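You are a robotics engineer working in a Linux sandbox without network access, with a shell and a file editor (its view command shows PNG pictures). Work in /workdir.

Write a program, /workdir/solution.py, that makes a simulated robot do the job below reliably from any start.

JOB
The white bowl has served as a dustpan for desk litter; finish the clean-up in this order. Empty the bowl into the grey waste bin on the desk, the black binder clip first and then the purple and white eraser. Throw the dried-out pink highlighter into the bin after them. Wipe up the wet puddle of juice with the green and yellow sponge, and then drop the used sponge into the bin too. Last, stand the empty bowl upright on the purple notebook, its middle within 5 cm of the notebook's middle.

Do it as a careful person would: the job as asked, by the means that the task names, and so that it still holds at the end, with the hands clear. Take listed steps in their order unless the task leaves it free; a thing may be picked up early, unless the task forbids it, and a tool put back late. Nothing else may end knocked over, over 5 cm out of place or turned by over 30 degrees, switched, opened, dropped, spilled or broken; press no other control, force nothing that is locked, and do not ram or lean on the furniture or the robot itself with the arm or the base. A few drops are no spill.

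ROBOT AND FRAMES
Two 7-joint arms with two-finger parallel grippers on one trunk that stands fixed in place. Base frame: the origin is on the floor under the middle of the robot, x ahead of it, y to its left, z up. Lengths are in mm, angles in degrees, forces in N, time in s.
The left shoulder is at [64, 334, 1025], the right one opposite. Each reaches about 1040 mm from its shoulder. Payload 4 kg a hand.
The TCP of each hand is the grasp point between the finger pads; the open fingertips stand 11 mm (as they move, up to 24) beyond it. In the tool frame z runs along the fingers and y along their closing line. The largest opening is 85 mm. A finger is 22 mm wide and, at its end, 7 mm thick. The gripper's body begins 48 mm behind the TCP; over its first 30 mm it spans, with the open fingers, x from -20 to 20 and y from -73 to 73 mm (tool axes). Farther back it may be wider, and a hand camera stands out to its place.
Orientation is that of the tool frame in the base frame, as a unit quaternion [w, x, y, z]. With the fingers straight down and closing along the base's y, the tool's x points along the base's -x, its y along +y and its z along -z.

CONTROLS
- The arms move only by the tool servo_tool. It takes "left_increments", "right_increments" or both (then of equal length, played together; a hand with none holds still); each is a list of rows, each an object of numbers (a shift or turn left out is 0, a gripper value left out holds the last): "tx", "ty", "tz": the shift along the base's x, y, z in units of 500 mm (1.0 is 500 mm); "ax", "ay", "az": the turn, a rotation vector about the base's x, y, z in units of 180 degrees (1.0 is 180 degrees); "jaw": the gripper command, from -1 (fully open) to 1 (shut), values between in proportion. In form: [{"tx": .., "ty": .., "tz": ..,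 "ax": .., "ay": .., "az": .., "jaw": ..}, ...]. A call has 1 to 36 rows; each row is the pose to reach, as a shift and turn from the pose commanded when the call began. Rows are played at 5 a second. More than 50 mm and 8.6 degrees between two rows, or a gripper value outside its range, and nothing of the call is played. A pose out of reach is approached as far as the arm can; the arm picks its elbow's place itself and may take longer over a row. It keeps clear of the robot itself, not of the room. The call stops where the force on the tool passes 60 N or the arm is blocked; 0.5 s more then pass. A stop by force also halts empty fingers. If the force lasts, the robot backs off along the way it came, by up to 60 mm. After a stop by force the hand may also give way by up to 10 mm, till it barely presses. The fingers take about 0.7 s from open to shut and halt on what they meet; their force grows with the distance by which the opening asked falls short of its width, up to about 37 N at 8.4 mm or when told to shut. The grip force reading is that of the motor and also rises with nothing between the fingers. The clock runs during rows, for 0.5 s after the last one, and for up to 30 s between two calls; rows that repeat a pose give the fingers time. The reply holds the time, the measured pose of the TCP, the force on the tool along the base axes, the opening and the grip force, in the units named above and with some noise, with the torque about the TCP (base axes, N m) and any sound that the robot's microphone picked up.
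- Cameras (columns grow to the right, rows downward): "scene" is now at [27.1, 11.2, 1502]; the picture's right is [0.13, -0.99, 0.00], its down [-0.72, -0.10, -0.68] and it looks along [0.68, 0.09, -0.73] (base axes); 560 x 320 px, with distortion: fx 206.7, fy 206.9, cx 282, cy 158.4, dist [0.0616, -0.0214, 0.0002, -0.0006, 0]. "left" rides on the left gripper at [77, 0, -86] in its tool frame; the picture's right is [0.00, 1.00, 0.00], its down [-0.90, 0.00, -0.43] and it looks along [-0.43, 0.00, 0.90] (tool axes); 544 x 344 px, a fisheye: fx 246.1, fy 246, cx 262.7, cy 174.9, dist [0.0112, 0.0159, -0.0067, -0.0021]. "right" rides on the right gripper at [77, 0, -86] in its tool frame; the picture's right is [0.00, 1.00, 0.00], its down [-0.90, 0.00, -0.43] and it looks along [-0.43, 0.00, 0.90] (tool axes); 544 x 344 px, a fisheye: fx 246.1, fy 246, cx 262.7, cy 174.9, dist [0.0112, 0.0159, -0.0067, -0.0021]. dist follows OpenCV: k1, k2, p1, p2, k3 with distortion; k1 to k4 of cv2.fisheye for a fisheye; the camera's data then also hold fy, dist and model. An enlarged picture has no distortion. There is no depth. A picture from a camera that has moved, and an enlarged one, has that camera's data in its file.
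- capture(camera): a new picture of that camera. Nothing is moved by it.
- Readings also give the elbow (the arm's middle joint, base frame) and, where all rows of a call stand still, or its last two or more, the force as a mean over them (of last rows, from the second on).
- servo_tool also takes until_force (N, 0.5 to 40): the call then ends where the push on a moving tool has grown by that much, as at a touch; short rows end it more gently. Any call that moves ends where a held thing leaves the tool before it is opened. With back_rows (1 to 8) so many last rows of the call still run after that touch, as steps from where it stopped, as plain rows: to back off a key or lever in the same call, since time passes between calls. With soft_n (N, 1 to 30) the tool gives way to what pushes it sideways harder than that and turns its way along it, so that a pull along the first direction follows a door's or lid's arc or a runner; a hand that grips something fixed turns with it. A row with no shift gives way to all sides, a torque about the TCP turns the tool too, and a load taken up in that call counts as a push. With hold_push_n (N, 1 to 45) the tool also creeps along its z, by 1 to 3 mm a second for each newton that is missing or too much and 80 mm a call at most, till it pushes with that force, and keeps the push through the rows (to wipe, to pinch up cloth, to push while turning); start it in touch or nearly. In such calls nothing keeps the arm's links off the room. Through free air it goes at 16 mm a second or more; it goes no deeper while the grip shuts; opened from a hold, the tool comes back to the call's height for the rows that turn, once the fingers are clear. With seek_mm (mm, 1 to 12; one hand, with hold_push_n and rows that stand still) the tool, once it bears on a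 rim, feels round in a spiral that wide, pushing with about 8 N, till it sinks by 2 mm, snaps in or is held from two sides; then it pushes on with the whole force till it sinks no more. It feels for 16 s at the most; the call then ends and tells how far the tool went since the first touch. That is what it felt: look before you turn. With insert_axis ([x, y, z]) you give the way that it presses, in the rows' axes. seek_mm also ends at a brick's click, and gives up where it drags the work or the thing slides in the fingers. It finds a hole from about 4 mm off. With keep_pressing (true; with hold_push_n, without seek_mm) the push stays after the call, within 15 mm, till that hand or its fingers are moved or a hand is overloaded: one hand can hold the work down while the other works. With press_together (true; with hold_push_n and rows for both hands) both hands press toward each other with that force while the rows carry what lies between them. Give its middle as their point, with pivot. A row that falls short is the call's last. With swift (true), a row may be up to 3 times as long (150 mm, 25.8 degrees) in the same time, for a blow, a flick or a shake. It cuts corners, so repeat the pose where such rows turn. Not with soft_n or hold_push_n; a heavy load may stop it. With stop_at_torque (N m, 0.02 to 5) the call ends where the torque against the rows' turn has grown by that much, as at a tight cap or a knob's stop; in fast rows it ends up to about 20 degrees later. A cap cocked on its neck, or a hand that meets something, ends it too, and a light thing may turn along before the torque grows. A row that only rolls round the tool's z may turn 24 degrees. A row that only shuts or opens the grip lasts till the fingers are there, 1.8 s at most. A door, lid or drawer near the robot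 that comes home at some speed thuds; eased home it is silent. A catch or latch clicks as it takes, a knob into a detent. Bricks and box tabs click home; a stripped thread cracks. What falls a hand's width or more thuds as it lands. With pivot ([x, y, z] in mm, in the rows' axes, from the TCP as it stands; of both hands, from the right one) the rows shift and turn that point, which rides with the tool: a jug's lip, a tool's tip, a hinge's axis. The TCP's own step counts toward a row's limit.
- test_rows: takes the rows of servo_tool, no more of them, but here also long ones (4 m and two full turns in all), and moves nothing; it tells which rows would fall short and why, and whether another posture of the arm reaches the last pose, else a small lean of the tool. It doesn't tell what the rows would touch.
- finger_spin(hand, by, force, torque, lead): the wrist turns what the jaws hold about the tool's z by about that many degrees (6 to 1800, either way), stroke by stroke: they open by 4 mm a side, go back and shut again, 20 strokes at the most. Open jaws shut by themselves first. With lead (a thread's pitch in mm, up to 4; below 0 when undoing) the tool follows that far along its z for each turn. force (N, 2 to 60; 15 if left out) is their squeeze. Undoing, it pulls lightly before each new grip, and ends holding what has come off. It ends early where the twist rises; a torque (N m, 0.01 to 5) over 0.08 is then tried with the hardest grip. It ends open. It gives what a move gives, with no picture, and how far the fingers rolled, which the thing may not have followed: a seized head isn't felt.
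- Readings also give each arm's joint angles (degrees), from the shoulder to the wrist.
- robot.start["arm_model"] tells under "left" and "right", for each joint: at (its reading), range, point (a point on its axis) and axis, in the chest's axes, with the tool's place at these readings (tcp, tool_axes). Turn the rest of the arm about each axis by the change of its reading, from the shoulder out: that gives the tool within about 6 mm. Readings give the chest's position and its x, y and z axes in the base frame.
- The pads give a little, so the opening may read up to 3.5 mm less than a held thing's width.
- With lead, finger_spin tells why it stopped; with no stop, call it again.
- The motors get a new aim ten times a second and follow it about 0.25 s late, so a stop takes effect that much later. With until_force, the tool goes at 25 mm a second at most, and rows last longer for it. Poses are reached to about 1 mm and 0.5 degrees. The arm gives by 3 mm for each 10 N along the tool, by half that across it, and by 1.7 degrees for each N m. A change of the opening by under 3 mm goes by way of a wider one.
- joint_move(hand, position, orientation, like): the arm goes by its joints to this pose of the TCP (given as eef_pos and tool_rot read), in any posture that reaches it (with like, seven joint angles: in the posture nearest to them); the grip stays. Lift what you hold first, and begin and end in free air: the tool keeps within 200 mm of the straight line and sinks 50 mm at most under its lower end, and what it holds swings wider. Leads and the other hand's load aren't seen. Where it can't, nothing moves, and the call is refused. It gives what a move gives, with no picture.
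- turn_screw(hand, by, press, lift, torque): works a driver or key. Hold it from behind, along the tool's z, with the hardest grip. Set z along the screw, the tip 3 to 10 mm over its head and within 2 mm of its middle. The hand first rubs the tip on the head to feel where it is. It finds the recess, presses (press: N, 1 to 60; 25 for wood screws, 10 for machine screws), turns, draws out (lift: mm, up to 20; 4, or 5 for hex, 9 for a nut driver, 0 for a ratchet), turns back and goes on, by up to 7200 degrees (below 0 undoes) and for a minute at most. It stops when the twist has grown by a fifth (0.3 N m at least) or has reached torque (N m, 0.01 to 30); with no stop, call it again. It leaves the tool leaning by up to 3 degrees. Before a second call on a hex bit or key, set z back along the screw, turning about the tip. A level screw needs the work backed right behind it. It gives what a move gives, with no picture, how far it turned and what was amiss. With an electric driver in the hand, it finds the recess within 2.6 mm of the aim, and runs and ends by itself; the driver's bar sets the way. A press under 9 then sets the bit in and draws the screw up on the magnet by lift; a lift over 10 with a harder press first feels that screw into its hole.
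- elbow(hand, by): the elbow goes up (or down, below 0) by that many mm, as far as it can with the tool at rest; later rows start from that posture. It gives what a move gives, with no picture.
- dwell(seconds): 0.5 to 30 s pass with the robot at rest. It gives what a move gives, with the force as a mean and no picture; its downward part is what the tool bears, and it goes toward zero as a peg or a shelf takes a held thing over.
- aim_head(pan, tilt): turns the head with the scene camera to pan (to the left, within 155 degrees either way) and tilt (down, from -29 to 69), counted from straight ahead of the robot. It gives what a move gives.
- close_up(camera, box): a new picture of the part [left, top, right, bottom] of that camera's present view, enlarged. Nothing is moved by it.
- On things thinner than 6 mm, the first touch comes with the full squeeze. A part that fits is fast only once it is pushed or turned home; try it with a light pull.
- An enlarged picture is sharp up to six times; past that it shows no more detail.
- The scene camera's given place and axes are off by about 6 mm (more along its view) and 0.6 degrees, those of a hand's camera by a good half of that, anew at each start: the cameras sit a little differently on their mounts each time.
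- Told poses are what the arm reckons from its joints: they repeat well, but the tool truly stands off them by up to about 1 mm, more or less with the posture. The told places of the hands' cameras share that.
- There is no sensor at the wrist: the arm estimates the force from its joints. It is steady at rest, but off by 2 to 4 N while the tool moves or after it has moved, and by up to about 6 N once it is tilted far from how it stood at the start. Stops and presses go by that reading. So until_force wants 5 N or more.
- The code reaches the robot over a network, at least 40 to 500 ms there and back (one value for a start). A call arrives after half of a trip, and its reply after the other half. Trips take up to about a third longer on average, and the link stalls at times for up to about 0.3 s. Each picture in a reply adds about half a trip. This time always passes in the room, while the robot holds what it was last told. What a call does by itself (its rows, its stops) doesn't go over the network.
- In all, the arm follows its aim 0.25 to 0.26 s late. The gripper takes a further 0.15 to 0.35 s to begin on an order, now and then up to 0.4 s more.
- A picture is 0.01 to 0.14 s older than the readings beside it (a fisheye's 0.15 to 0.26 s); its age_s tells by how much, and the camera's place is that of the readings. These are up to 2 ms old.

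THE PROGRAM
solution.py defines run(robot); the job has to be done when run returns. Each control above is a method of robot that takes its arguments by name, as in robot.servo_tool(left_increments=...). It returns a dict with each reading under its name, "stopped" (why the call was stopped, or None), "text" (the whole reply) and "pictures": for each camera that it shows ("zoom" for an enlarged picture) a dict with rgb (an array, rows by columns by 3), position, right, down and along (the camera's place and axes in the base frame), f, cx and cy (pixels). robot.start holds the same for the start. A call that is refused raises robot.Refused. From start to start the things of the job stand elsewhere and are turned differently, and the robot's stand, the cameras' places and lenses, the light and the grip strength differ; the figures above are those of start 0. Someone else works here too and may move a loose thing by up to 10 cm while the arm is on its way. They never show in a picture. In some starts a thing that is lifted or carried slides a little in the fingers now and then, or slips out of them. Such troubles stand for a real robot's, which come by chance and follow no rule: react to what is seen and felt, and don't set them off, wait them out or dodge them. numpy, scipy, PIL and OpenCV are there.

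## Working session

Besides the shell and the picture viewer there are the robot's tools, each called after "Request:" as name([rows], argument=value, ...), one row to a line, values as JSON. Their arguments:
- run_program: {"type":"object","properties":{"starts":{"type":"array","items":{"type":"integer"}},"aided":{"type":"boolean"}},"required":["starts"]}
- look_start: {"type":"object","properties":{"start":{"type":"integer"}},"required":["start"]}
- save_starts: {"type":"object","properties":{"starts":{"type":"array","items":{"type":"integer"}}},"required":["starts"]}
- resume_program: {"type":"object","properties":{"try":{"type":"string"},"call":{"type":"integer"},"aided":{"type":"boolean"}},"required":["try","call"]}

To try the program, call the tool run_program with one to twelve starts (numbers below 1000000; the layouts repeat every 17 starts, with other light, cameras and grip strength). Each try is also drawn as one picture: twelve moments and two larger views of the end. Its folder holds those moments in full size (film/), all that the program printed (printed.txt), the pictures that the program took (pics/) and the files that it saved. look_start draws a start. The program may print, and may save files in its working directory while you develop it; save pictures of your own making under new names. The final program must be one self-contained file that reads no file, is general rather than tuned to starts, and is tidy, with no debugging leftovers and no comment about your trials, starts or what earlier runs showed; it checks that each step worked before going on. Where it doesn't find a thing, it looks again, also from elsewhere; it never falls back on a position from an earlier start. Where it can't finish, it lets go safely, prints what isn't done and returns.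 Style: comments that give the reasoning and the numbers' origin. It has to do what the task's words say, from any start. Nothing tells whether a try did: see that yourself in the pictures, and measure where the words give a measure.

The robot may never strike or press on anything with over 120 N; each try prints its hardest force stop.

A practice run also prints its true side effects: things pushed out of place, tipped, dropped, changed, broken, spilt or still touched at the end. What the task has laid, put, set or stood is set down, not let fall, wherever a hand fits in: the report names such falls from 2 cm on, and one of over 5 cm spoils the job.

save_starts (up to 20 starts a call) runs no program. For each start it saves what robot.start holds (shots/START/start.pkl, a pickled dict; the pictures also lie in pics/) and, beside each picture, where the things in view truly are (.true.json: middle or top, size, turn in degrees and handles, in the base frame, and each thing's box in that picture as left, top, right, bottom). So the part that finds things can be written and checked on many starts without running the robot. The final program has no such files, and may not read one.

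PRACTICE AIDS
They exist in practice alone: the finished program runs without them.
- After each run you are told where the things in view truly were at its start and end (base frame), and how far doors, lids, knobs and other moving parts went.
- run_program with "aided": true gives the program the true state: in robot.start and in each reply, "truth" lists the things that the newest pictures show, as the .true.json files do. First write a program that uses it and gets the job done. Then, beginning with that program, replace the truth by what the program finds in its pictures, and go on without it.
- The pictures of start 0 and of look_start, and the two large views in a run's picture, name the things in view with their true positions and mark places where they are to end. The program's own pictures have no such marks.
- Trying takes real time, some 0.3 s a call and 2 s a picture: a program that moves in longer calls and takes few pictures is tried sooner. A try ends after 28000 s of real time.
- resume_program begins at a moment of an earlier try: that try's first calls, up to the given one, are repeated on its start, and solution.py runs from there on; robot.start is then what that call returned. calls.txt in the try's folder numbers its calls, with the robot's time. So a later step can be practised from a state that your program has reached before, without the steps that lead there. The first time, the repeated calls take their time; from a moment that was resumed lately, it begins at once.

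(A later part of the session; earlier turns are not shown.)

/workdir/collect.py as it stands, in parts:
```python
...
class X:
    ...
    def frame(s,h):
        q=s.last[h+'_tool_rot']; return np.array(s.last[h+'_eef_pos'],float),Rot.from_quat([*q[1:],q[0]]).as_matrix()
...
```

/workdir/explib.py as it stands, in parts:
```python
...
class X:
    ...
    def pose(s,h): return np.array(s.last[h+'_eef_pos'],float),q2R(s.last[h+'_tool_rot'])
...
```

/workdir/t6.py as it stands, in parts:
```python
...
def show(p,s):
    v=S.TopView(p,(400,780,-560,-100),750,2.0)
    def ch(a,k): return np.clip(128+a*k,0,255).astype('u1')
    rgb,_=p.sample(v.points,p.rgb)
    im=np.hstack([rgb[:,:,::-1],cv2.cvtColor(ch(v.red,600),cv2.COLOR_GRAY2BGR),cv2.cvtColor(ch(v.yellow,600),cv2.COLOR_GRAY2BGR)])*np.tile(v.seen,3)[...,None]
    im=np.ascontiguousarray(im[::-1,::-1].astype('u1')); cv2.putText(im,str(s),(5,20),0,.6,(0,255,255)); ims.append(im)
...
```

```bash
cd /workdir; cat > src/00_head.py <<'E'
"""Desk clean-up: bowl contents, highlighter and sponge into the bin, puddle wiped, bowl on the notebook.

The right hand clears and wipes; the left hand, which alone reaches the notebook, carries the bowl.
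Lengths are in mm and angles in degrees, in the base frame. A hand pose is the vector
[x, y, z, yaw, lean_x, lean_y]: the TCP, the turn about the vertical (0: hand camera on the
robot's side) and how far the wrist leans away from the vertical towards x and y.
"""
import itertools
from collections import namedtuple

import cv2
import numpy as np
from scipy import ndimage, optimize
from scipy.spatial.transform import Rotation

# Sizes of the furniture and of the things of the job, as measured on them.
DESK_Z = 750.0
BIN_HEIGHT, BIN_RADIUS, BIN_FOOT_RADIUS = 270.0, 120.0, 95.0
BIN_TOP = DESK_Z + BIN_HEIGHT
BOWL_HEIGHT, BOWL_RADIUS, BOWL_FLOOR = 68.0, 75.0, 8.0
# Walls as (radius, height) pairs. The bowl's is read off its silhouette and is 4 mm thick.
BIN_OUTSIDE = np.array([(BIN_FOOT_RADIUS, 0), (BIN_RADIUS, BIN_HEIGHT), (0, BIN_HEIGHT)])
BOWL_OUTSIDE = np.array([(32, 0), (51, 18), (61, 30), (68, 42), (73, 55), (75, 68), (0, 68)], float)
BOWL_INSIDE = np.array([(0, 8), (30, 8), (37, 12), (48, 21), (57.5, 32), (64, 43), (69, 55), (71, 68)], float)
NOTEBOOK_SIZE = (210.0, 155.0, 13.0)
SPONGE_SIZE = (90.0, 60.0, 32.0)
HIGHLIGHTER_SIZE = (122.0, 17.0, 17.0)
ERASER_SIZE, SLEEVE_LENGTH = (62.0, 22.0, 12.0), 40.0       # the sleeve is its purple part
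CLIP_SIZE = (20.0, 32.0, 17.0)          # the black body; the wire handles continue its first axis
CLUTTER_HEIGHT = 60.0                   # the record player, the tallest neighbour of the job's things
# The part of the desk's plane that is searched (x from, x to, y from, y to): what the arms can reach.
WORK_AREA = (280.0, 880.0, -800.0, 760.0)
UP = np.array([0.0, 0.0, 1.0])


class NotDone(Exception):
    """A step cannot be done or cannot be confirmed."""


class Mishap(Exception):
    """Something went wrong that another attempt may put right."""


def heading(vector):
    return np.degrees(np.arctan2(vector[..., 1], vector[..., 0]))


def direction(angle):
    return np.stack([np.cos(np.radians(angle)), np.sin(np.radians(angle))], axis=-1)


def wrap(angle, period=360.0):
    return (angle + period / 2) % period - period / 2


def distance(a, b):
    """Distance seen from above."""
    return np.hypot(a[..., 0] - b[..., 0], a[..., 1] - b[..., 1])


def about_vertical(angle):
    return Rotation.from_rotvec(np.multiply.outer(angle, UP), degrees=True)


def square(centre, half):
    return centre[0] - half, centre[0] + half, centre[1] - half, centre[1] + half


def circle(centre, radius, z, count=24):
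    return np.c_[centre[:2] + radius * direction(np.arange(count) * 360.0 / count), np.full(count, z)]

E
cat > src/10_picture.py <<'E'

# ---------------------------------------------------------------- pictures

def camera_frame(data, mount_error):
    """A camera's true place and axes, given its shift (mm) and turn (degrees) on its mount, in its own axes."""
    axes = np.column_stack([data[key] for key in ('right', 'down', 'along')])
    return data['position'] + axes @ mount_error[:3], axes @ Rotation.from_rotvec(mount_error[3:], degrees=True).as_matrix()


def relative_colour(rgb):
    """Channels: log(red/green), log(green/blue) and log brightness, each minus the wood's value.

    Ratios do not change in shadows, and the wood takes out the exposure and the colour cast,
    which differ from picture to picture. Wood is the commonest bright, warm colour in view.
    """
    logs = np.log(cv2.GaussianBlur(rgb.astype(np.float32), (0, 0), 0.8) + 4)
    colour = np.dstack([logs[..., 0] - logs[..., 1], logs[..., 1] - logs[..., 2], logs.mean(axis=2)])
    pixels = colour[::2, ::2].reshape(-1, 3)
    counts, reds, yellows = np.histogram2d(pixels[:, 0], pixels[:, 1], bins=(50, 30),
                                           range=((0.05, 0.55), (0.18, 0.78)), weights=np.exp(2 * pixels[:, 2]))
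    i, j = np.unravel_index(ndimage.gaussian_filter(counts, 1.5).argmax(), counts.shape)
    wood = pixels[(abs(pixels[:, 0] - reds[i] - 0.005) < 0.04) & (abs(pixels[:, 1] - yellows[j] - 0.01) < 0.07)]
    return colour - (np.median(wood, axis=0) if len(wood) else 0)


class Picture:
    """A picture with its camera model and its colours relative to the desk's wood."""

    def __init__(self, data, mount_error=np.zeros(6)):
        self.data = data
        self.position, self.axes = camera_frame(data, mount_error)
        self.colour = relative_colour(data['rgb'])
        self.hidden = np.zeros(data['rgb'].shape[:2], np.uint8)

    def project(self, points):
        """Columns, rows and a mask of the points that fall inside the picture."""
        x, y, z = np.moveaxis((points - self.position) @ self.axes, -1, 0)
        k = self.data['dist']
        if self.data.get('model') == 'fisheye':
            r = np.hypot(x, y) + 1e-9
            t = np.arctan2(r, z)
            scale = t * (1 + t**2 * (k[0] + t**2 * (k[1] + t**2 * (k[2] + t**2 * k[3])))) / r
            a, b, inside = x * scale, y * scale, t < 1.04       # the image circle ends at about 60 degrees
        else:
            inside = z > 0.58 * np.hypot(x, y)                  # past 60 degrees the polynomial folds back
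            a, b = x / np.where(inside, z, 1e9), y / np.where(inside, z, 1e9)
            r2 = a * a + b * b
            scale = 1 + r2 * (k[0] + r2 * (k[1] + r2 * k[4]))
            a, b = (a * scale + 2 * k[2] * a * b + k[3] * (r2 + 2 * a * a),
                    b * scale + 2 * k[3] * a * b + k[2] * (r2 + 2 * b * b))
        u, v = self.data['f'] * a + self.data['cx'], self.data['fy'] * b + self.data['cy']
        rows, columns = self.hidden.shape
        return u, v, inside & (u >= 0) & (v >= 0) & (u <= columns - 1) & (v <= rows - 1)

    def hide(self, points):
        """Leave out the part of the picture that a body with these corners covers."""
        outline = cv2.convexHull(np.column_stack(self.project(points)[:2]).astype(np.int32))
        cv2.fillConvexPoly(self.hidden, outline, 1)
        cv2.polylines(self.hidden, [outline], True, 1, thickness=15)

    def sample(self, points, image=None):
        """The colours (or another image's values) at a 2-D array of points, and which of them are in view."""
        u, v, inside = self.project(points)
        u, v = u.astype(np.float32), v.astype(np.float32)
        values = cv2.remap(self.colour if image is None else image, u, v, cv2.INTER_LINEAR)
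        return values, inside & (cv2.remap(self.hidden, u, v, cv2.INTER_NEAREST) == 0)

    def onto(self, points, z):
        """Where the lines of sight through these points meet the height z."""
        rays = points - self.position
        return self.position + rays * ((z - self.position[2]) / rays[..., 2])[..., None]

    def corrected(self, points, mount_error):
        """Where points measured in this picture would lie, at their height, if the camera had that error."""
        eye, axes = camera_frame(self.data, mount_error)
        rays = (points - self.position) @ self.axes @ axes.T
        return eye[:2] + rays[:, :2] * (points[:, 2:] - eye[2]) / rays[:, 2:]


Blob = namedtuple('Blob', 'centre angle length width area points', defaults=(None,) * 4)


class TopView:
    """A picture redrawn on a level plane, where things of that height have their true shape and size."""

    def __init__(self, picture, box, z, step):
        self.step = step
        x, y = np.meshgrid(np.arange(box[0], box[1], step), np.arange(box[2], box[3], step), indexing='ij')
        self.points = np.dstack([x, y, np.full(x.shape, float(z))])
        self.colour, self.seen = picture.sample(self.points)
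        self.red, self.yellow, self.light = np.moveaxis(self.colour, -1, 0)

    def disc(self, radius):
        size = 2 * max(1, round(radius / self.step)) + 1
        return cv2.getStructuringElement(cv2.MORPH_ELLIPSE, (size, size))

    def grown(self, mask, by):
        return cv2.dilate(mask.astype(np.uint8), self.disc(by)) > 0

    def blobs(self, mask, bridge, trim, least_area):
        """Connected patches, after bridging gaps (print, glints) and trimming off thin parts (wires, noise)."""
        mask = cv2.medianBlur((mask & self.seen).astype(np.uint8), 3)
        mask = cv2.morphologyEx(mask, cv2.MORPH_CLOSE, self.disc(bridge))
        mask = cv2.morphologyEx(mask, cv2.MORPH_OPEN, self.disc(trim))
        count, labels, stats, _ = cv2.connectedComponentsWithStats(mask)
        return [blob_of(self.points[labels == label][:, :2], self.step) for label in range(1, count)
                if stats[label, cv2.CC_STAT_AREA] * self.step**2 >= least_area]


def blob_of(points, step):
    centre, (a, b), angle = cv2.minAreaRect(points.astype(np.float32))
    return Blob(np.array(centre), angle if a >= b else angle + 90, max(a, b) + step, min(a, b) + step,
                len(points) * step**2, points)

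E
cat > src/20_find.py <<'E'

# ---------------------------------------------------------------- finding things
# Colours as (red, yellow) relative to the wood: grey and white (-0.25, -0.39), purple (0, -0.8),
# pink (0.12, -0.45), green (-0.68, -0.05), juice (0.09, 0.07). The limits lie about half way
# between a colour and what surrounds it, so that blur does not move an outline.

def is_wood(c):
    return (abs(c[..., 0]) < 0.07) & (abs(c[..., 1]) < 0.16) & (c[..., 2] > -1.1)


def is_juice(c):
    return (c[..., 0] > 0.05) & (c[..., 0] < 0.25) & (c[..., 1] > 0) & (c[..., 1] < 0.3) & (c[..., 2] > -0.8)


def is_grey(c):
    return (abs(c[..., 0] + 0.24) < 0.09) & (abs(c[..., 1] + 0.39) < 0.14)


def is_purple(c):
    return (c[..., 1] < -0.56) & (c[..., 0] > -0.19) & (c[..., 0] < 0.25)


def is_pink(c):
    return (c[..., 0] > -0.03) & (c[..., 1] < -0.23) & (c[..., 1] > -0.68) & (c[..., 0] - c[..., 1] > 0.26)


def is_green(c):
    return (c[..., 0] < -0.38) & (c[..., 1] > -0.28)


def is_sponge(c):
    """Its green scouring side or its yellow foam."""
    return is_green(c) | ((c[..., 1] > 0.22) & (c[..., 0] < 0.03))


def correlate(image, kernel):
    return cv2.filter2D(image.astype(np.float32), -1, kernel.astype(np.float32), borderType=cv2.BORDER_CONSTANT)


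def edge_field(image, faint):
    """Edges as complex numbers of twice their angle, so that dark-to-light and light-to-dark count alike.

    So do all edges that are steeper than `faint`.
    """
    image = cv2.GaussianBlur(image.astype(np.float32), (0, 0), 1.0)
    slope = cv2.Sobel(image, cv2.CV_32F, 0, 1) + 1j * cv2.Sobel(image, cv2.CV_32F, 1, 0)
    return slope**2 / (abs(slope)**2 + faint**2)


def edge_match(edges, outline):
    """For every place of an outline, the share of it that runs along edges."""
    return (correlate(edges.real, outline.real) + correlate(edges.imag, outline.imag)) / abs(outline).sum()


def find_ring(picture, box, z, radius, least_light):
    """The middle of a level rim of known radius with a grey or white inside (bin, bowl), or None.

    Every edge votes for the middles that it is a tangent to, so a partly hidden rim is still found.
    """
    step = radius / 50
    view = TopView(picture, (box[0] - radius, box[1] + radius, box[2] - radius, box[3] + radius), z, step)
    blue = view.light - view.red / 3 - 2 * view.yellow / 3
    edges = edge_field(blue, 0.15) * ~view.grown(~view.seen, 3 * step)
    i, j = np.mgrid[-54:55, -54:55]
    votes = edge_match(edges, np.exp(-(np.hypot(i, j) - 49.5)**2 / 2 + 2j * np.arctan2(j, i)))
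    inner = (np.hypot(i, j) < 46) & (np.hypot(i, j) > 28)
    filled = correlate(is_grey(view.colour) & view.seen & (view.light > least_light), inner / inner.sum())
    score = np.where(filled > 0.6, votes, 0)
    best = np.unravel_index(score.argmax(), score.shape)
    if score[best] < 0.36:          # true rims gather 0.45 or more of the possible votes, other outlines under 0.3
        return None
    near = (np.hypot(*(np.indices(score.shape) - np.reshape(best, (2, 1, 1)))) < 3) & (score > 0.8 * score[best])
    return np.average(view.points[near][:, :2], axis=0, weights=score[near] - 0.8 * score[best])


def find_bin(picture, box=WORK_AREA):
    centre = find_ring(picture, box, BIN_TOP - 2, BIN_RADIUS - 1, least_light=-2.0)
    return None if centre is None else Blob(centre, 0.0)


def find_bowl(picture, box=WORK_AREA, stands_on=DESK_Z):
    """The upright bowl, with points on its outer edge, or None."""
    z = stands_on + BOWL_HEIGHT - 2         # the rounded rim is widest 2 mm below its top
    centre = find_ring(picture, box, z, BOWL_RADIUS, least_light=-0.25)
    if centre is None:
        return None
    # The edge is where the white falls off most steeply along each radius.
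    radii, spokes = np.arange(BOWL_RADIUS - 6, BOWL_RADIUS + 7, 0.25), direction(np.arange(0, 360, 4))
    flat = centre + spokes[:, None] * radii[:, None]
    blue, seen = picture.sample(np.dstack([flat, np.full(flat.shape[:2], z)]), picture.data['rgb'][..., 2].astype(np.float32))
    fall = -ndimage.gaussian_filter1d(blue, 3, axis=1, order=1, mode='nearest')
    weight = np.maximum(fall - 0.6 * fall.max(axis=1, keepdims=True), 0) + 1e-9
    edge = weight @ radii / weight.sum(axis=1)
    clear = seen.all(axis=1) & (fall.max(axis=1) > 0.5 * np.median(fall.max(axis=1)))
    points = np.c_[centre + spokes * edge[:, None], np.full(len(edge), z)][clear]
    if len(points) < 25:
        return None
    fit = optimize.least_squares(lambda c: distance(points, c) - c[2], [*centre, BOWL_RADIUS], loss='cauchy', f_scale=0.5)
    return Blob(fit.x[:2], 0.0, points=points[abs(fit.fun) < 1.5])


def hand_camera_error(sightings):
    """How a hand camera really sits, from (picture, bowl) pairs taken from several sides.

    The bowl stays where it is while the hand turns, so whatever it seems to move is the camera's
    error. Returns the error and the misfit (mm) of the worst picture, large if the bowl was moved.
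    """
    def misfits(x):
        return [distance(picture.corrected(bowl.points, x[:6]), x[6:8]) - x[8] for picture, bowl in sightings]

    def residuals(x):
        # A picture's points share the 0.4 mm or so by which the arm's pose is off, so together they weigh as
        # a few. The last terms keep the result near what the mount allows (2.5 mm, 0.25 degrees an axis).
        return np.concatenate([m * np.sqrt(3 / len(m)) / 0.4 for m in misfits(x)]
                              + [x[:3] / 2.5, x[3:6] / 0.25, [(x[8] - BOWL_RADIUS) / 0.4]])

    x = optimize.least_squares(residuals, [0] * 6 + [*sightings[-1][1].centre, BOWL_RADIUS]).x
    return x[:6], max(np.sqrt(np.mean(m**2)) for m in misfits(x))


def scene_camera_error(picture, seen, true):
    """The least error of the scene camera's mount (4 mm, 0.4 degrees an axis) that brings seen points onto true ones."""
    def residuals(x):
        return np.r_[(picture.corrected(seen, x) - true).ravel() / 1.5, x[:3] / 4, x[3:] / 0.4]

    return optimize.least_squares(residuals, np.zeros(6)).x


def best_match(blobs, length, width, slack):
    """The patch whose outline is nearest to length x width, if within a factor of slack and filled out."""
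    def misfit(blob):
        return max(abs(np.log(blob.length / length)), abs(np.log(blob.width / width)))

    fitting = [blob for blob in blobs if misfit(blob) < np.log(slack) and blob.area > 0.4 * blob.length * blob.width]
    return min(fitting, key=misfit, default=None)


def step_for(box):
    """Fine steps for a look at one thing, coarse ones for a search of the desk."""
    return 0.5 if box[1] - box[0] < 250 else 1.5


def find_notebook(picture, box=WORK_AREA):
    """The purple cover; the bowl or the hand may cut it into pieces, as long as its corners show."""
    view = TopView(picture, box, DESK_Z + NOTEBOOK_SIZE[2], 2.0)
    pieces = view.blobs(is_purple(view.colour), 12, 4, 500)
    if not pieces:
        return None
    largest = max(pieces, key=lambda piece: piece.area)
    whole = blob_of(np.vstack([p.points for p in pieces if distance(p.centre, largest.centre) < 220]), view.step)
    fits = np.allclose((whole.length, whole.width), NOTEBOOK_SIZE[:2], rtol=0.12)
    return whole if fits else best_match(pieces, *NOTEBOOK_SIZE[:2], slack=1.12)


def find_highlighter(picture, box, possible):
    view = TopView(picture, box, DESK_Z + HIGHLIGHTER_SIZE[2] / 2, step_for(box))
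    pink = is_pink(view.colour) & (view.light > -0.55)      # the floor has a like hue, but is dark
    blobs = [blob for blob in view.blobs(pink, 6, 3, 700) if possible(blob.centre)]
    return best_match(blobs, HIGHLIGHTER_SIZE[0] - 8, HIGHLIGHTER_SIZE[1], slack=1.55)      # 8 mm of it are white


def find_sponge(picture, box, possible):
    """The sponge's green top; failing that, its whole outline, as when it has fallen over."""
    view = TopView(picture, box, DESK_Z + SPONGE_SIZE[2] - 3, step_for(box))     # its upper edges are rounded
    for colour, width, slack in ((is_green, SPONGE_SIZE[1], 1.2), (is_sponge, SPONGE_SIZE[1], 1.5)):
        blobs = [blob for blob in view.blobs(colour(view.colour), 4, 3, 2000) if possible(blob.centre)]
        sponge = best_match(blobs, SPONGE_SIZE[0], width, slack)
        if sponge:
            return sponge
    return None


def find_eraser(picture, box, possible):
    view = TopView(picture, box, DESK_Z + BOWL_FLOOR + ERASER_SIZE[2] - 2, step_for(box))
    blobs = [blob for blob in view.blobs(is_purple(view.colour), 4, 2, 250) if possible(blob.centre)]
    return best_match(blobs, SLEEVE_LENGTH, ERASER_SIZE[1], slack=1.6)


def dark_spots(picture, box, z):
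    """Colourless spots of about the clip's size that are much darker than all round them, darkest first."""
    view = TopView(picture, (box[0] - 40, box[1] + 40, box[2] - 40, box[3] + 40), z, 1.5)
    core = cv2.blur(np.where(is_purple(view.colour) | ~view.seen, 0.0, view.light).astype(np.float32), (9, 9))
    # The surround is judged by its darkest eighth, which rules out the edges and ends of large dark things.
    reach = np.round(direction(np.arange(0, 360, 15)) * 30 / view.step).astype(int)
    around = np.sort([np.roll(core, shift, axis=(0, 1)) for shift in reach], axis=0)[3]
    grey = cv2.blur((is_grey(view.colour) & view.seen).astype(np.float32), (7, 7))
    contrast = np.where(grey > 0.6, around - core, 0)
    peaks = (contrast > 0.25) & (contrast == ndimage.maximum_filter(contrast, 15))
    spots = view.points[peaks][np.argsort(-contrast[peaks])][:, :2]
    return [s for s in spots if box[0] <= s[0] <= box[1] and box[2] <= s[1] <= box[3]]


def fit_clip(picture, spot, z):
    """The clip's wedge-shaped body near a dark spot, or None.

    Shadows beside it are as dark as it is, so a threshold would give it a wrong shape. Its known outline is
    matched instead: only in the true place is it dark inside and has an edge along all of its sides.
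    """
    view = TopView(picture, square(spot, 44), z, 0.5)
    light = np.where(is_purple(view.colour), view.light + 0.5, view.light)      # the eraser's sleeve is dark too
    edges = edge_field(view.light, 0.2)
    corners = np.array([(x, y, up) for y in (-1, 1) for x, up in ((-1, -1), (-1, 1), (1, 0))]) * CLIP_SIZE / 2
    middle, half = np.r_[spot, z], 54
    best_score, best = 0.5, None        # the clip scores 0.6 or more
    for angle in range(0, 360, 4):
        outline = (picture.onto(middle + about_vertical(angle).apply(corners), z) - middle)[:, 1::-1] / view.step + half
        shape = np.zeros((2 * half + 1, 2 * half + 1), np.uint8)
        cv2.fillConvexPoly(shape, cv2.convexHull(np.round(outline * 16).astype(np.int32)), 1, shift=4)
        outside = cv2.dilate(shape, view.disc(2)) - shape
        darker = correlate(light, outside / outside.sum() - shape / shape.sum())
        score = (edge_match(edges, edge_field(shape, 10.0)) + 0.3 * darker) * (darker > 0.15)
        score = score[half:-half, half:-half]
        if score.max() > best_score:
            i, j = np.unravel_index(score.argmax(), score.shape)
            best_score, best = score.max(), Blob(view.points[i + half, j + half, :2], float(angle))
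    return best


def find_clip(picture, box, possible):
    z = DESK_Z + BOWL_FLOOR + CLIP_SIZE[2] / 2
    spots = [spot for spot in dark_spots(picture, box, z) if possible(spot)]
    return next(filter(None, (fit_clip(picture, spot, z) for spot in spots[:3])), None)


def find_juice(picture, box, possible):
    """All wet patches. They are faint, so the grain of the wood and of the picture is blurred away first."""
    view = TopView(picture, box, DESK_Z, 1.5)
    wet = is_juice(cv2.GaussianBlur(view.colour, (0, 0), 1.3))
    return [blob for blob in view.blobs(wet, 3, 3, 80) if possible(blob.centre)]

E
cat > src/30_desk.py <<'E'

# ---------------------------------------------------------------- what stands where

def beyond(wall, centre, points):
    """How far points lie outside a convex round body on the desk (negative: inside)."""
    along = np.diff(wall, axis=0)
    normals = np.c_[along[:, 1], -along[:, 0]] / np.linalg.norm(along, axis=1, keepdims=True)
    section = np.stack([distance(points, centre), points[..., 2] - DESK_Z], axis=-1)
    return (section @ normals.T - (wall[:-1] * normals).sum(axis=1)).max(axis=-1)


class Desk:
    """The bin and the bowl as solids; whatever else has never been seen as bare wood counts as clutter."""

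    CELL = 4.0

    def __init__(self):
        self.bin = self.bowl = None
        self.bare = np.zeros([len(np.arange(*WORK_AREA[k:k + 2], self.CELL)) for k in (0, 2)], bool)
        self.clutter_distance = np.full(self.bare.shape, 100.0)

    def cells(self, points):
        index = np.round((points[..., :2] - WORK_AREA[::2]) / self.CELL).astype(int)
        return tuple(np.moveaxis(np.clip(index, 0, np.array(self.bare.shape) - 1), -1, 0))

    def note_bare(self, picture):
        view = TopView(picture, WORK_AREA, DESK_Z, self.CELL)
        flat = (is_wood(view.colour) | is_juice(view.colour)) & view.seen
        self.bare |= ndimage.binary_opening(flat, iterations=3)       # specks of wood colour are no desk
        self.bare &= ~((is_green(view.colour) | is_pink(view.colour) & (view.light > -0.55)) & view.seen)

    def map_clutter(self, without=None):
        """Work out the distances to the clutter, leaving out the (blob, size) that is to be gripped."""
        spots = np.moveaxis(np.indices(self.bare.shape), 0, -1) * self.CELL + WORK_AREA[::2]
        clutter = ~self.bare & np.maximum.accumulate(self.bare, axis=0)     # before the desk's edge is only air
        if self.bowl is not None:
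            clutter &= distance(spots, self.bowl) > BOWL_RADIUS + 20        # it hides a little of the desk round it
        if without:
            blob, size = without
            local = (spots - blob.centre) @ np.column_stack([direction(blob.angle), direction(blob.angle + 90)])
            clutter &= (abs(local) > np.array(size[:2]) / 2 + 16).any(axis=-1)
        clutter = ndimage.binary_opening(clutter)
        self.clutter_distance = self.CELL * (ndimage.distance_transform_edt(~clutter) - ndimage.distance_transform_edt(clutter))

    def in_bowl(self, point):
        return self.bowl is not None and distance(point, self.bowl) < BOWL_RADIUS - 12

    def share_bare(self, point, radius):
        return self.bare[self.cells(circle(point, radius, DESK_Z))].mean()

    def holds(self, point):
        """Whether something seen at this point lies in the bowl or on the desk, rather than in the clutter or on the floor."""
        return self.in_bowl(point) or distance(point, self.bin) > BIN_FOOT_RADIUS and self.share_bare(point, 60) > 0.3

    def gaps(self, points, radii, mind_bowl=True):
        """For sets of spheres, the least gap to (what is below, the bowl's outside, the bin, the clutter).

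        The first sphere of a set is at the TCP; if it is over the bowl, the bowl's hollow is what is below.
        """
        height = points[..., 2] - DESK_Z
        below, bowl = height, np.full(height.shape, np.inf)
        if self.bowl is not None and mind_bowl:
            over = distance(points[..., :1, :], self.bowl) < BOWL_RADIUS
            below = np.where(over, np.maximum(height - BOWL_HEIGHT, -beyond(BOWL_INSIDE, self.bowl, points)), height)
            bowl = np.where(over, np.inf, beyond(BOWL_OUTSIDE, self.bowl, points))
        clutter = np.maximum(self.clutter_distance[self.cells(points)], height - CLUTTER_HEIGHT)
        return (np.stack([below, bowl, beyond(BIN_OUTSIDE, self.bin, points), clutter], axis=-1) - radii[..., None]).min(axis=-2)

E
cat > src/40_arm.py <<'E'

# ---------------------------------------------------------------- the arms

UPPER_ARM, FOREARM, WRIST = 420.8, 314.3, 309.5     # from the arm's model; the last is from the wrist joint to the TCP
CAMERA = np.array([77.0, 0.0, -86.0])               # in the tool frame
WIDE_OPEN = 85.0
HOVER = 100.0           # from this far back a thing fills the camera's view, and the fingers are over the bowl's rim
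CARRY_Z = BIN_TOP + 115                             # a thing that swings down in the fingers still clears the bin
GUARD = 8.0             # N; twice what the force reading wanders while the tool moves
# Gaps to (what is below, the bowl, the bin, the clutter). Needed is about the error of their measured places.
# The clutter's map is drawn too large and too high, so it only weighs against a pose. The bin is so light
# that a touch would not be felt, hence its wide berth.
GAPS_NEEDED, GAPS_WANTED = np.array([1.0, 3.0, 7.0, -np.inf]), np.array([3.0, 10.0, 25.0, 12.0])
LEANS = np.vstack([(0, 0)] + [lean * direction(np.arange(0, 360, 30)) for lean in (7, 14, 22, 30)])


def tilt(poses):
    return Rotation.from_rotvec(poses[..., 4:5] * (0, 1, 0) - poses[..., 5:6] * (1, 0, 0), degrees=True)


def orientation(poses):
    return tilt(poses) * about_vertical(poses[..., 3]) * Rotation.from_rotvec((0, np.pi, 0))


def backed(poses, by):
    """Poses drawn back along the fingers."""
    back = tilt(poses).apply(UP) * np.expand_dims(by, -1)
    return poses + np.concatenate([back, 0 * back], axis=-1)


def carried(grasp, centre, target, turn):
    """The pose that brings a thing, gripped at `grasp` with its middle at `centre`, to `target`, turned but as level as it was."""
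    turning = about_vertical(turn)
    return np.r_[target + turning.apply(grasp[:3] - centre), grasp[3] + turn, turning.apply([*grasp[4:], 0])[:2]]


def spaced(waypoints, step):
    """Poses along straight legs, within the 50 mm and 8.6 degrees that a row may take."""
    poses = []
    for a, b in zip(waypoints, waypoints[1:]):
        count = int(max(np.linalg.norm(b[:3] - a[:3]) / step, (abs(b[3] - a[3]) + np.linalg.norm(b[4:] - a[4:])) / 8)) + 1
        poses.extend(np.linspace(a, b, count + 1)[1:])
    return np.array(poses)


def fingertip(opening):
    """How far the tips stand beyond the TCP: they swing on 57 mm links, from 11 mm when open to 25 mm when shut."""
    return np.sqrt(57.1**2 - (opening / 2 - 4.9)**2) - 32


def finger(opening, side):
    """The corners of one finger and its links, in the tool frame."""
    tip, pad, link = fingertip(opening), opening / 2, 62 + opening / 8
    outline = np.array([(11, pad, tip), (11, pad + 7, tip), (11, pad + 13, tip - 18), (11, pad, tip - 38),
                        (11, pad + 14, tip - 34), (14, pad + 32, tip - 48), (17, (pad + 32 + link) / 2, (tip - 113) / 2),
                        (20, link, -65), (20, link, -85)])
    return np.vstack([outline * (1, side, 1), outline * (-1, side, 1)])


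def hand_shape(opening):
    """Spheres (x, y, z, radius) in the tool frame: TCP, fingers, the boxes on the body (camera among them), body and wrist."""
    boxes = [(x, side * y, z) for side in (-1, 1) for x, y, z in
             ((-57, 17, -80), (-57, 17, -120), (80, 13, -78), (98, 13, -92), (90, 13, -112), (72, 46, -135), (72, 46, -160))]
    corners = np.vstack([(0, 0, 0), finger(opening, 1), finger(opening, -1), boxes])
    rounds = [(0, 0, z, radius) for z, radius in ((-95, 38), (-130, 40), (-165, 44), (-195, 44), (-225, 46), (-265, 54), (-310, 60))]
    return np.vstack([np.c_[corners, np.zeros(len(corners))], rounds])


class Arm:
    """One arm: what it can reach, how it gets there without touching anything, and its camera."""

    def __init__(self, robot, name, desk):
        self.robot, self.name, self.desk = robot, name, desk
        self.side = 1 if name == 'left' else -1
        self.shoulder = np.array([60.0, 330.0 * self.side, 1025.0])
        self.mount_error = np.zeros(6)
        self.held = None
        self.read(robot.start)

    def read(self, reply):
        position, (w, x, y, z) = np.array(reply[self.name + '_eef_pos'], float), reply[self.name + '_tool_rot']
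        turn = Rotation.from_quat([x, y, z, w])
        back = turn.apply(-UP)
        self.pose = np.r_[position, 0, direction(heading(back)) * np.degrees(np.arctan2(np.hypot(*back[:2]), back[2]))]
        # The last joint tells roughly how far the hand is wound up, which settles the yaw's whole turns.
        rough = heading(position - self.shoulder) + self.side * (180 - reply[self.name + '_joint angles'][6])
        self.pose[3] = rough + wrap(heading((tilt(self.pose).inv() * turn).apply([-1, 0, 0])) - rough)
        self.opening, self.elbow_z = reply[self.name + '_gripper_width'], reply[self.name + '_elbow'][2]

    # -- planning

    def posture(self, poses):
        """Wrist and elbow, with the elbow at its highest, and whether the joints allow the poses with some to spare."""
        wrist = backed(poses, WRIST)[..., :3]
        stretch = np.linalg.norm(wrist - self.shoulder, axis=-1, keepdims=True)
        line = (wrist - self.shoulder) / stretch
        upward = (UP - line * line[..., 2:]) / np.sqrt(1 - line[..., 2:]**2)
        along = np.minimum((UPPER_ARM**2 - FOREARM**2 + stretch**2) / (2 * stretch), UPPER_ARM)
        elbow = self.shoulder + along * line + np.sqrt(UPPER_ARM**2 - along**2) * upward
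        forearm = tilt(poses).inv().apply(wrist - elbow)
        bend = np.degrees(np.arctan2(np.hypot(forearm[..., 0], forearm[..., 1]), -forearm[..., 2]))
        twist = poses[..., 3] - heading(forearm) - 180 * self.side
        # The limits are 243 to 735 mm, 117 and 175 degrees; with no bend the wrist's joints would whirl.
        return wrist, elbow, (abs(stretch[..., 0] - 505) < 205) & (bend > 14) & (bend < 108) & (abs(twist) < 152)

    def gaps(self, poses, opening, mind_bowl=True):
        """The gaps (see Desk.gaps) that hand, load and forearm leave at each pose."""
        shape = hand_shape(opening)
        if self.held:
            shape = np.vstack([shape, np.c_[self.held.corners, np.zeros(len(self.held.corners))]])
        wrist, elbow, _ = self.posture(poses)
        points = np.concatenate([poses[:, None, :3] + shape[:, :3] @ orientation(poses).inv().as_matrix(),
                                 np.linspace(wrist, elbow, 7, axis=1)[:, 1:]], axis=1)
        return self.desk.gaps(points, np.r_[shape[:, 3], [48] * 6], mind_bowl)

    def strain(self, poses, opening, wanted=GAPS_WANTED, mind_bowl=True):
        """A cost for each pose: nothing where all gaps are as wanted, infinite where it won't do."""
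        gaps = self.gaps(poses, opening, mind_bowl)
        short = np.maximum(1 - gaps / wanted, 0)
        cost = short[:, :3]**2 @ (10, 10, 20) + 2 * short[:, 3]
        return np.where(self.posture(poses)[2] & (gaps > GAPS_NEEDED).all(axis=1), cost, np.inf)

    def effort(self, poses):
        """A small cost that favours an upright hand and little turning."""
        return 0.1 * np.hypot(poses[:, 4], poses[:, 5]) + 0.004 * abs(poses[:, 3] - self.pose[3])

    def yaws(self, angle, period):
        """All yaws of the form angle + k period that the last joint might allow."""
        return angle % period + np.arange(-period, 360 + period, period) + min(0, 360 * self.side)

    def within_reach(self, pose):
        """The pose, with the wrist leaned towards the shoulder and the hand unwound as far as the reach asks for."""
        home = direction(heading(self.shoulder - pose[:3]))
        changes = sorted(itertools.product(range(-15, 50, 5), range(-60, 61, 15)), key=lambda c: abs(c[0]) + abs(c[1]) / 3)
        options = pose + [(0, 0, 0, turn, *lean * home) for lean, turn in changes]
        return options[self.posture(options)[2].argmax()]

    def route(self, goal):
        """Waypoints to the goal: straight if that is clear, else by way of points above the ends, set off from the bin."""
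        def detours(end):
            away = direction(heading(end[:2] - self.desk.bin))
            return [[]] + [[self.within_reach(np.r_[end[:2] + push * away, max(end[2], CARRY_Z), end[3:]])] for push in (0, 50, 100)]

        def cost(waypoints):
            poses = spaced([self.pose, *waypoints], 20)
            tight = np.maximum(1 - self.gaps(poses, max(self.opening, 40)).min(axis=1) / 35, 0)
            return (tight**2).sum() + 0.004 * len(poses)

        return min((up + down + [goal] for up in detours(self.pose) for down in detours(goal)), key=cost)

    # -- moving

    def servo(self, poses, opening=None, **options):
        """Play poses; tells whether the last one was reached. Twenty rows a call keep a turn under half a circle."""
        for first in range(0, len(poses), 20):
            part = poses[first:first + 20]
            steps = np.c_[(part[:, :3] - self.pose[:3]) / 500, (orientation(part) * orientation(self.pose).inv()).as_rotvec() / np.pi]
            rows = [dict(zip(('tx', 'ty', 'tz', 'ax', 'ay', 'az'), map(float, step))) for step in steps]
            if opening is not None:
                rows[0]['jaw'] = 1 - 2 * opening / WIDE_OPEN
            reply = self.robot.servo_tool(**{self.name + '_increments': rows}, **options)
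            self.read(reply)
            if reply['stopped'] or np.linalg.norm(self.pose[:3] - part[-1, :3]) > 12:
                return False
        return True

    def move(self, waypoints, opening=None, step=45, **options):
        """Follow straight legs. The last pose is repeated, since arm and pictures both lag by a quarter of a second."""
        poses = spaced([self.pose, *waypoints], step)
        return self.servo(np.vstack([poses, poses[-1], poses[-1]]), opening, **options)

    def grip(self, opening):
        reply = self.robot.servo_tool(**{self.name + '_increments': [{'jaw': 1 - 2 * opening / WIDE_OPEN}] * 3})
        self.read(reply)

    def go(self, goal, opening=None):
        """Travel through free air. The servo lets the elbow sag, so it is raised again: the plans count on that."""
        if not self.move(self.route(goal), opening):
            raise Mishap('the %s arm was stopped on its way' % self.name)
        if self.elbow_z < self.posture(self.pose)[1][2] - 25:
            self.read(self.robot.elbow(hand=self.name, by=200))

    # -- looking

    def picture(self):
        picture = Picture(self.robot.capture(camera=self.name)['pictures'][self.name], self.mount_error)
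        for side in (-1, 1):
            picture.hide(self.pose[:3] + orientation(self.pose).apply(finger(self.opening, side)))
        self.desk.note_bare(picture)
        return picture

    def look_at(self, point, height, turn=0):
        """A picture of a point from about `height` above it, with the hand turned by about `turn` from where it is.

        The point is kept near the line of the fingers, where neither they nor a held thing hide it.
        """
        slant = np.radians(7 if self.held else 15)
        poses = np.array([(0, 0, 0, yaw, *lean) for yaw in self.yaws(self.pose[3], 30) for lean in LEANS])
        sight = orientation(poses).apply([-np.sin(slant), 0, np.cos(slant)])
        poses[:, :3] = point + sight * height / sight[:, 2:] - orientation(poses).apply(CAMERA)
        cost = self.strain(poses, WIDE_OPEN) + 10 * np.hypot(sight[:, 0], sight[:, 1]) + 0.02 * abs(abs(poses[:, 3] - self.pose[3]) - turn)
        if np.isfinite(cost.min()):
            self.go(poses[cost.argmin()], None if self.held else WIDE_OPEN)
        return self.picture()

E
```

```text
(no output)
```

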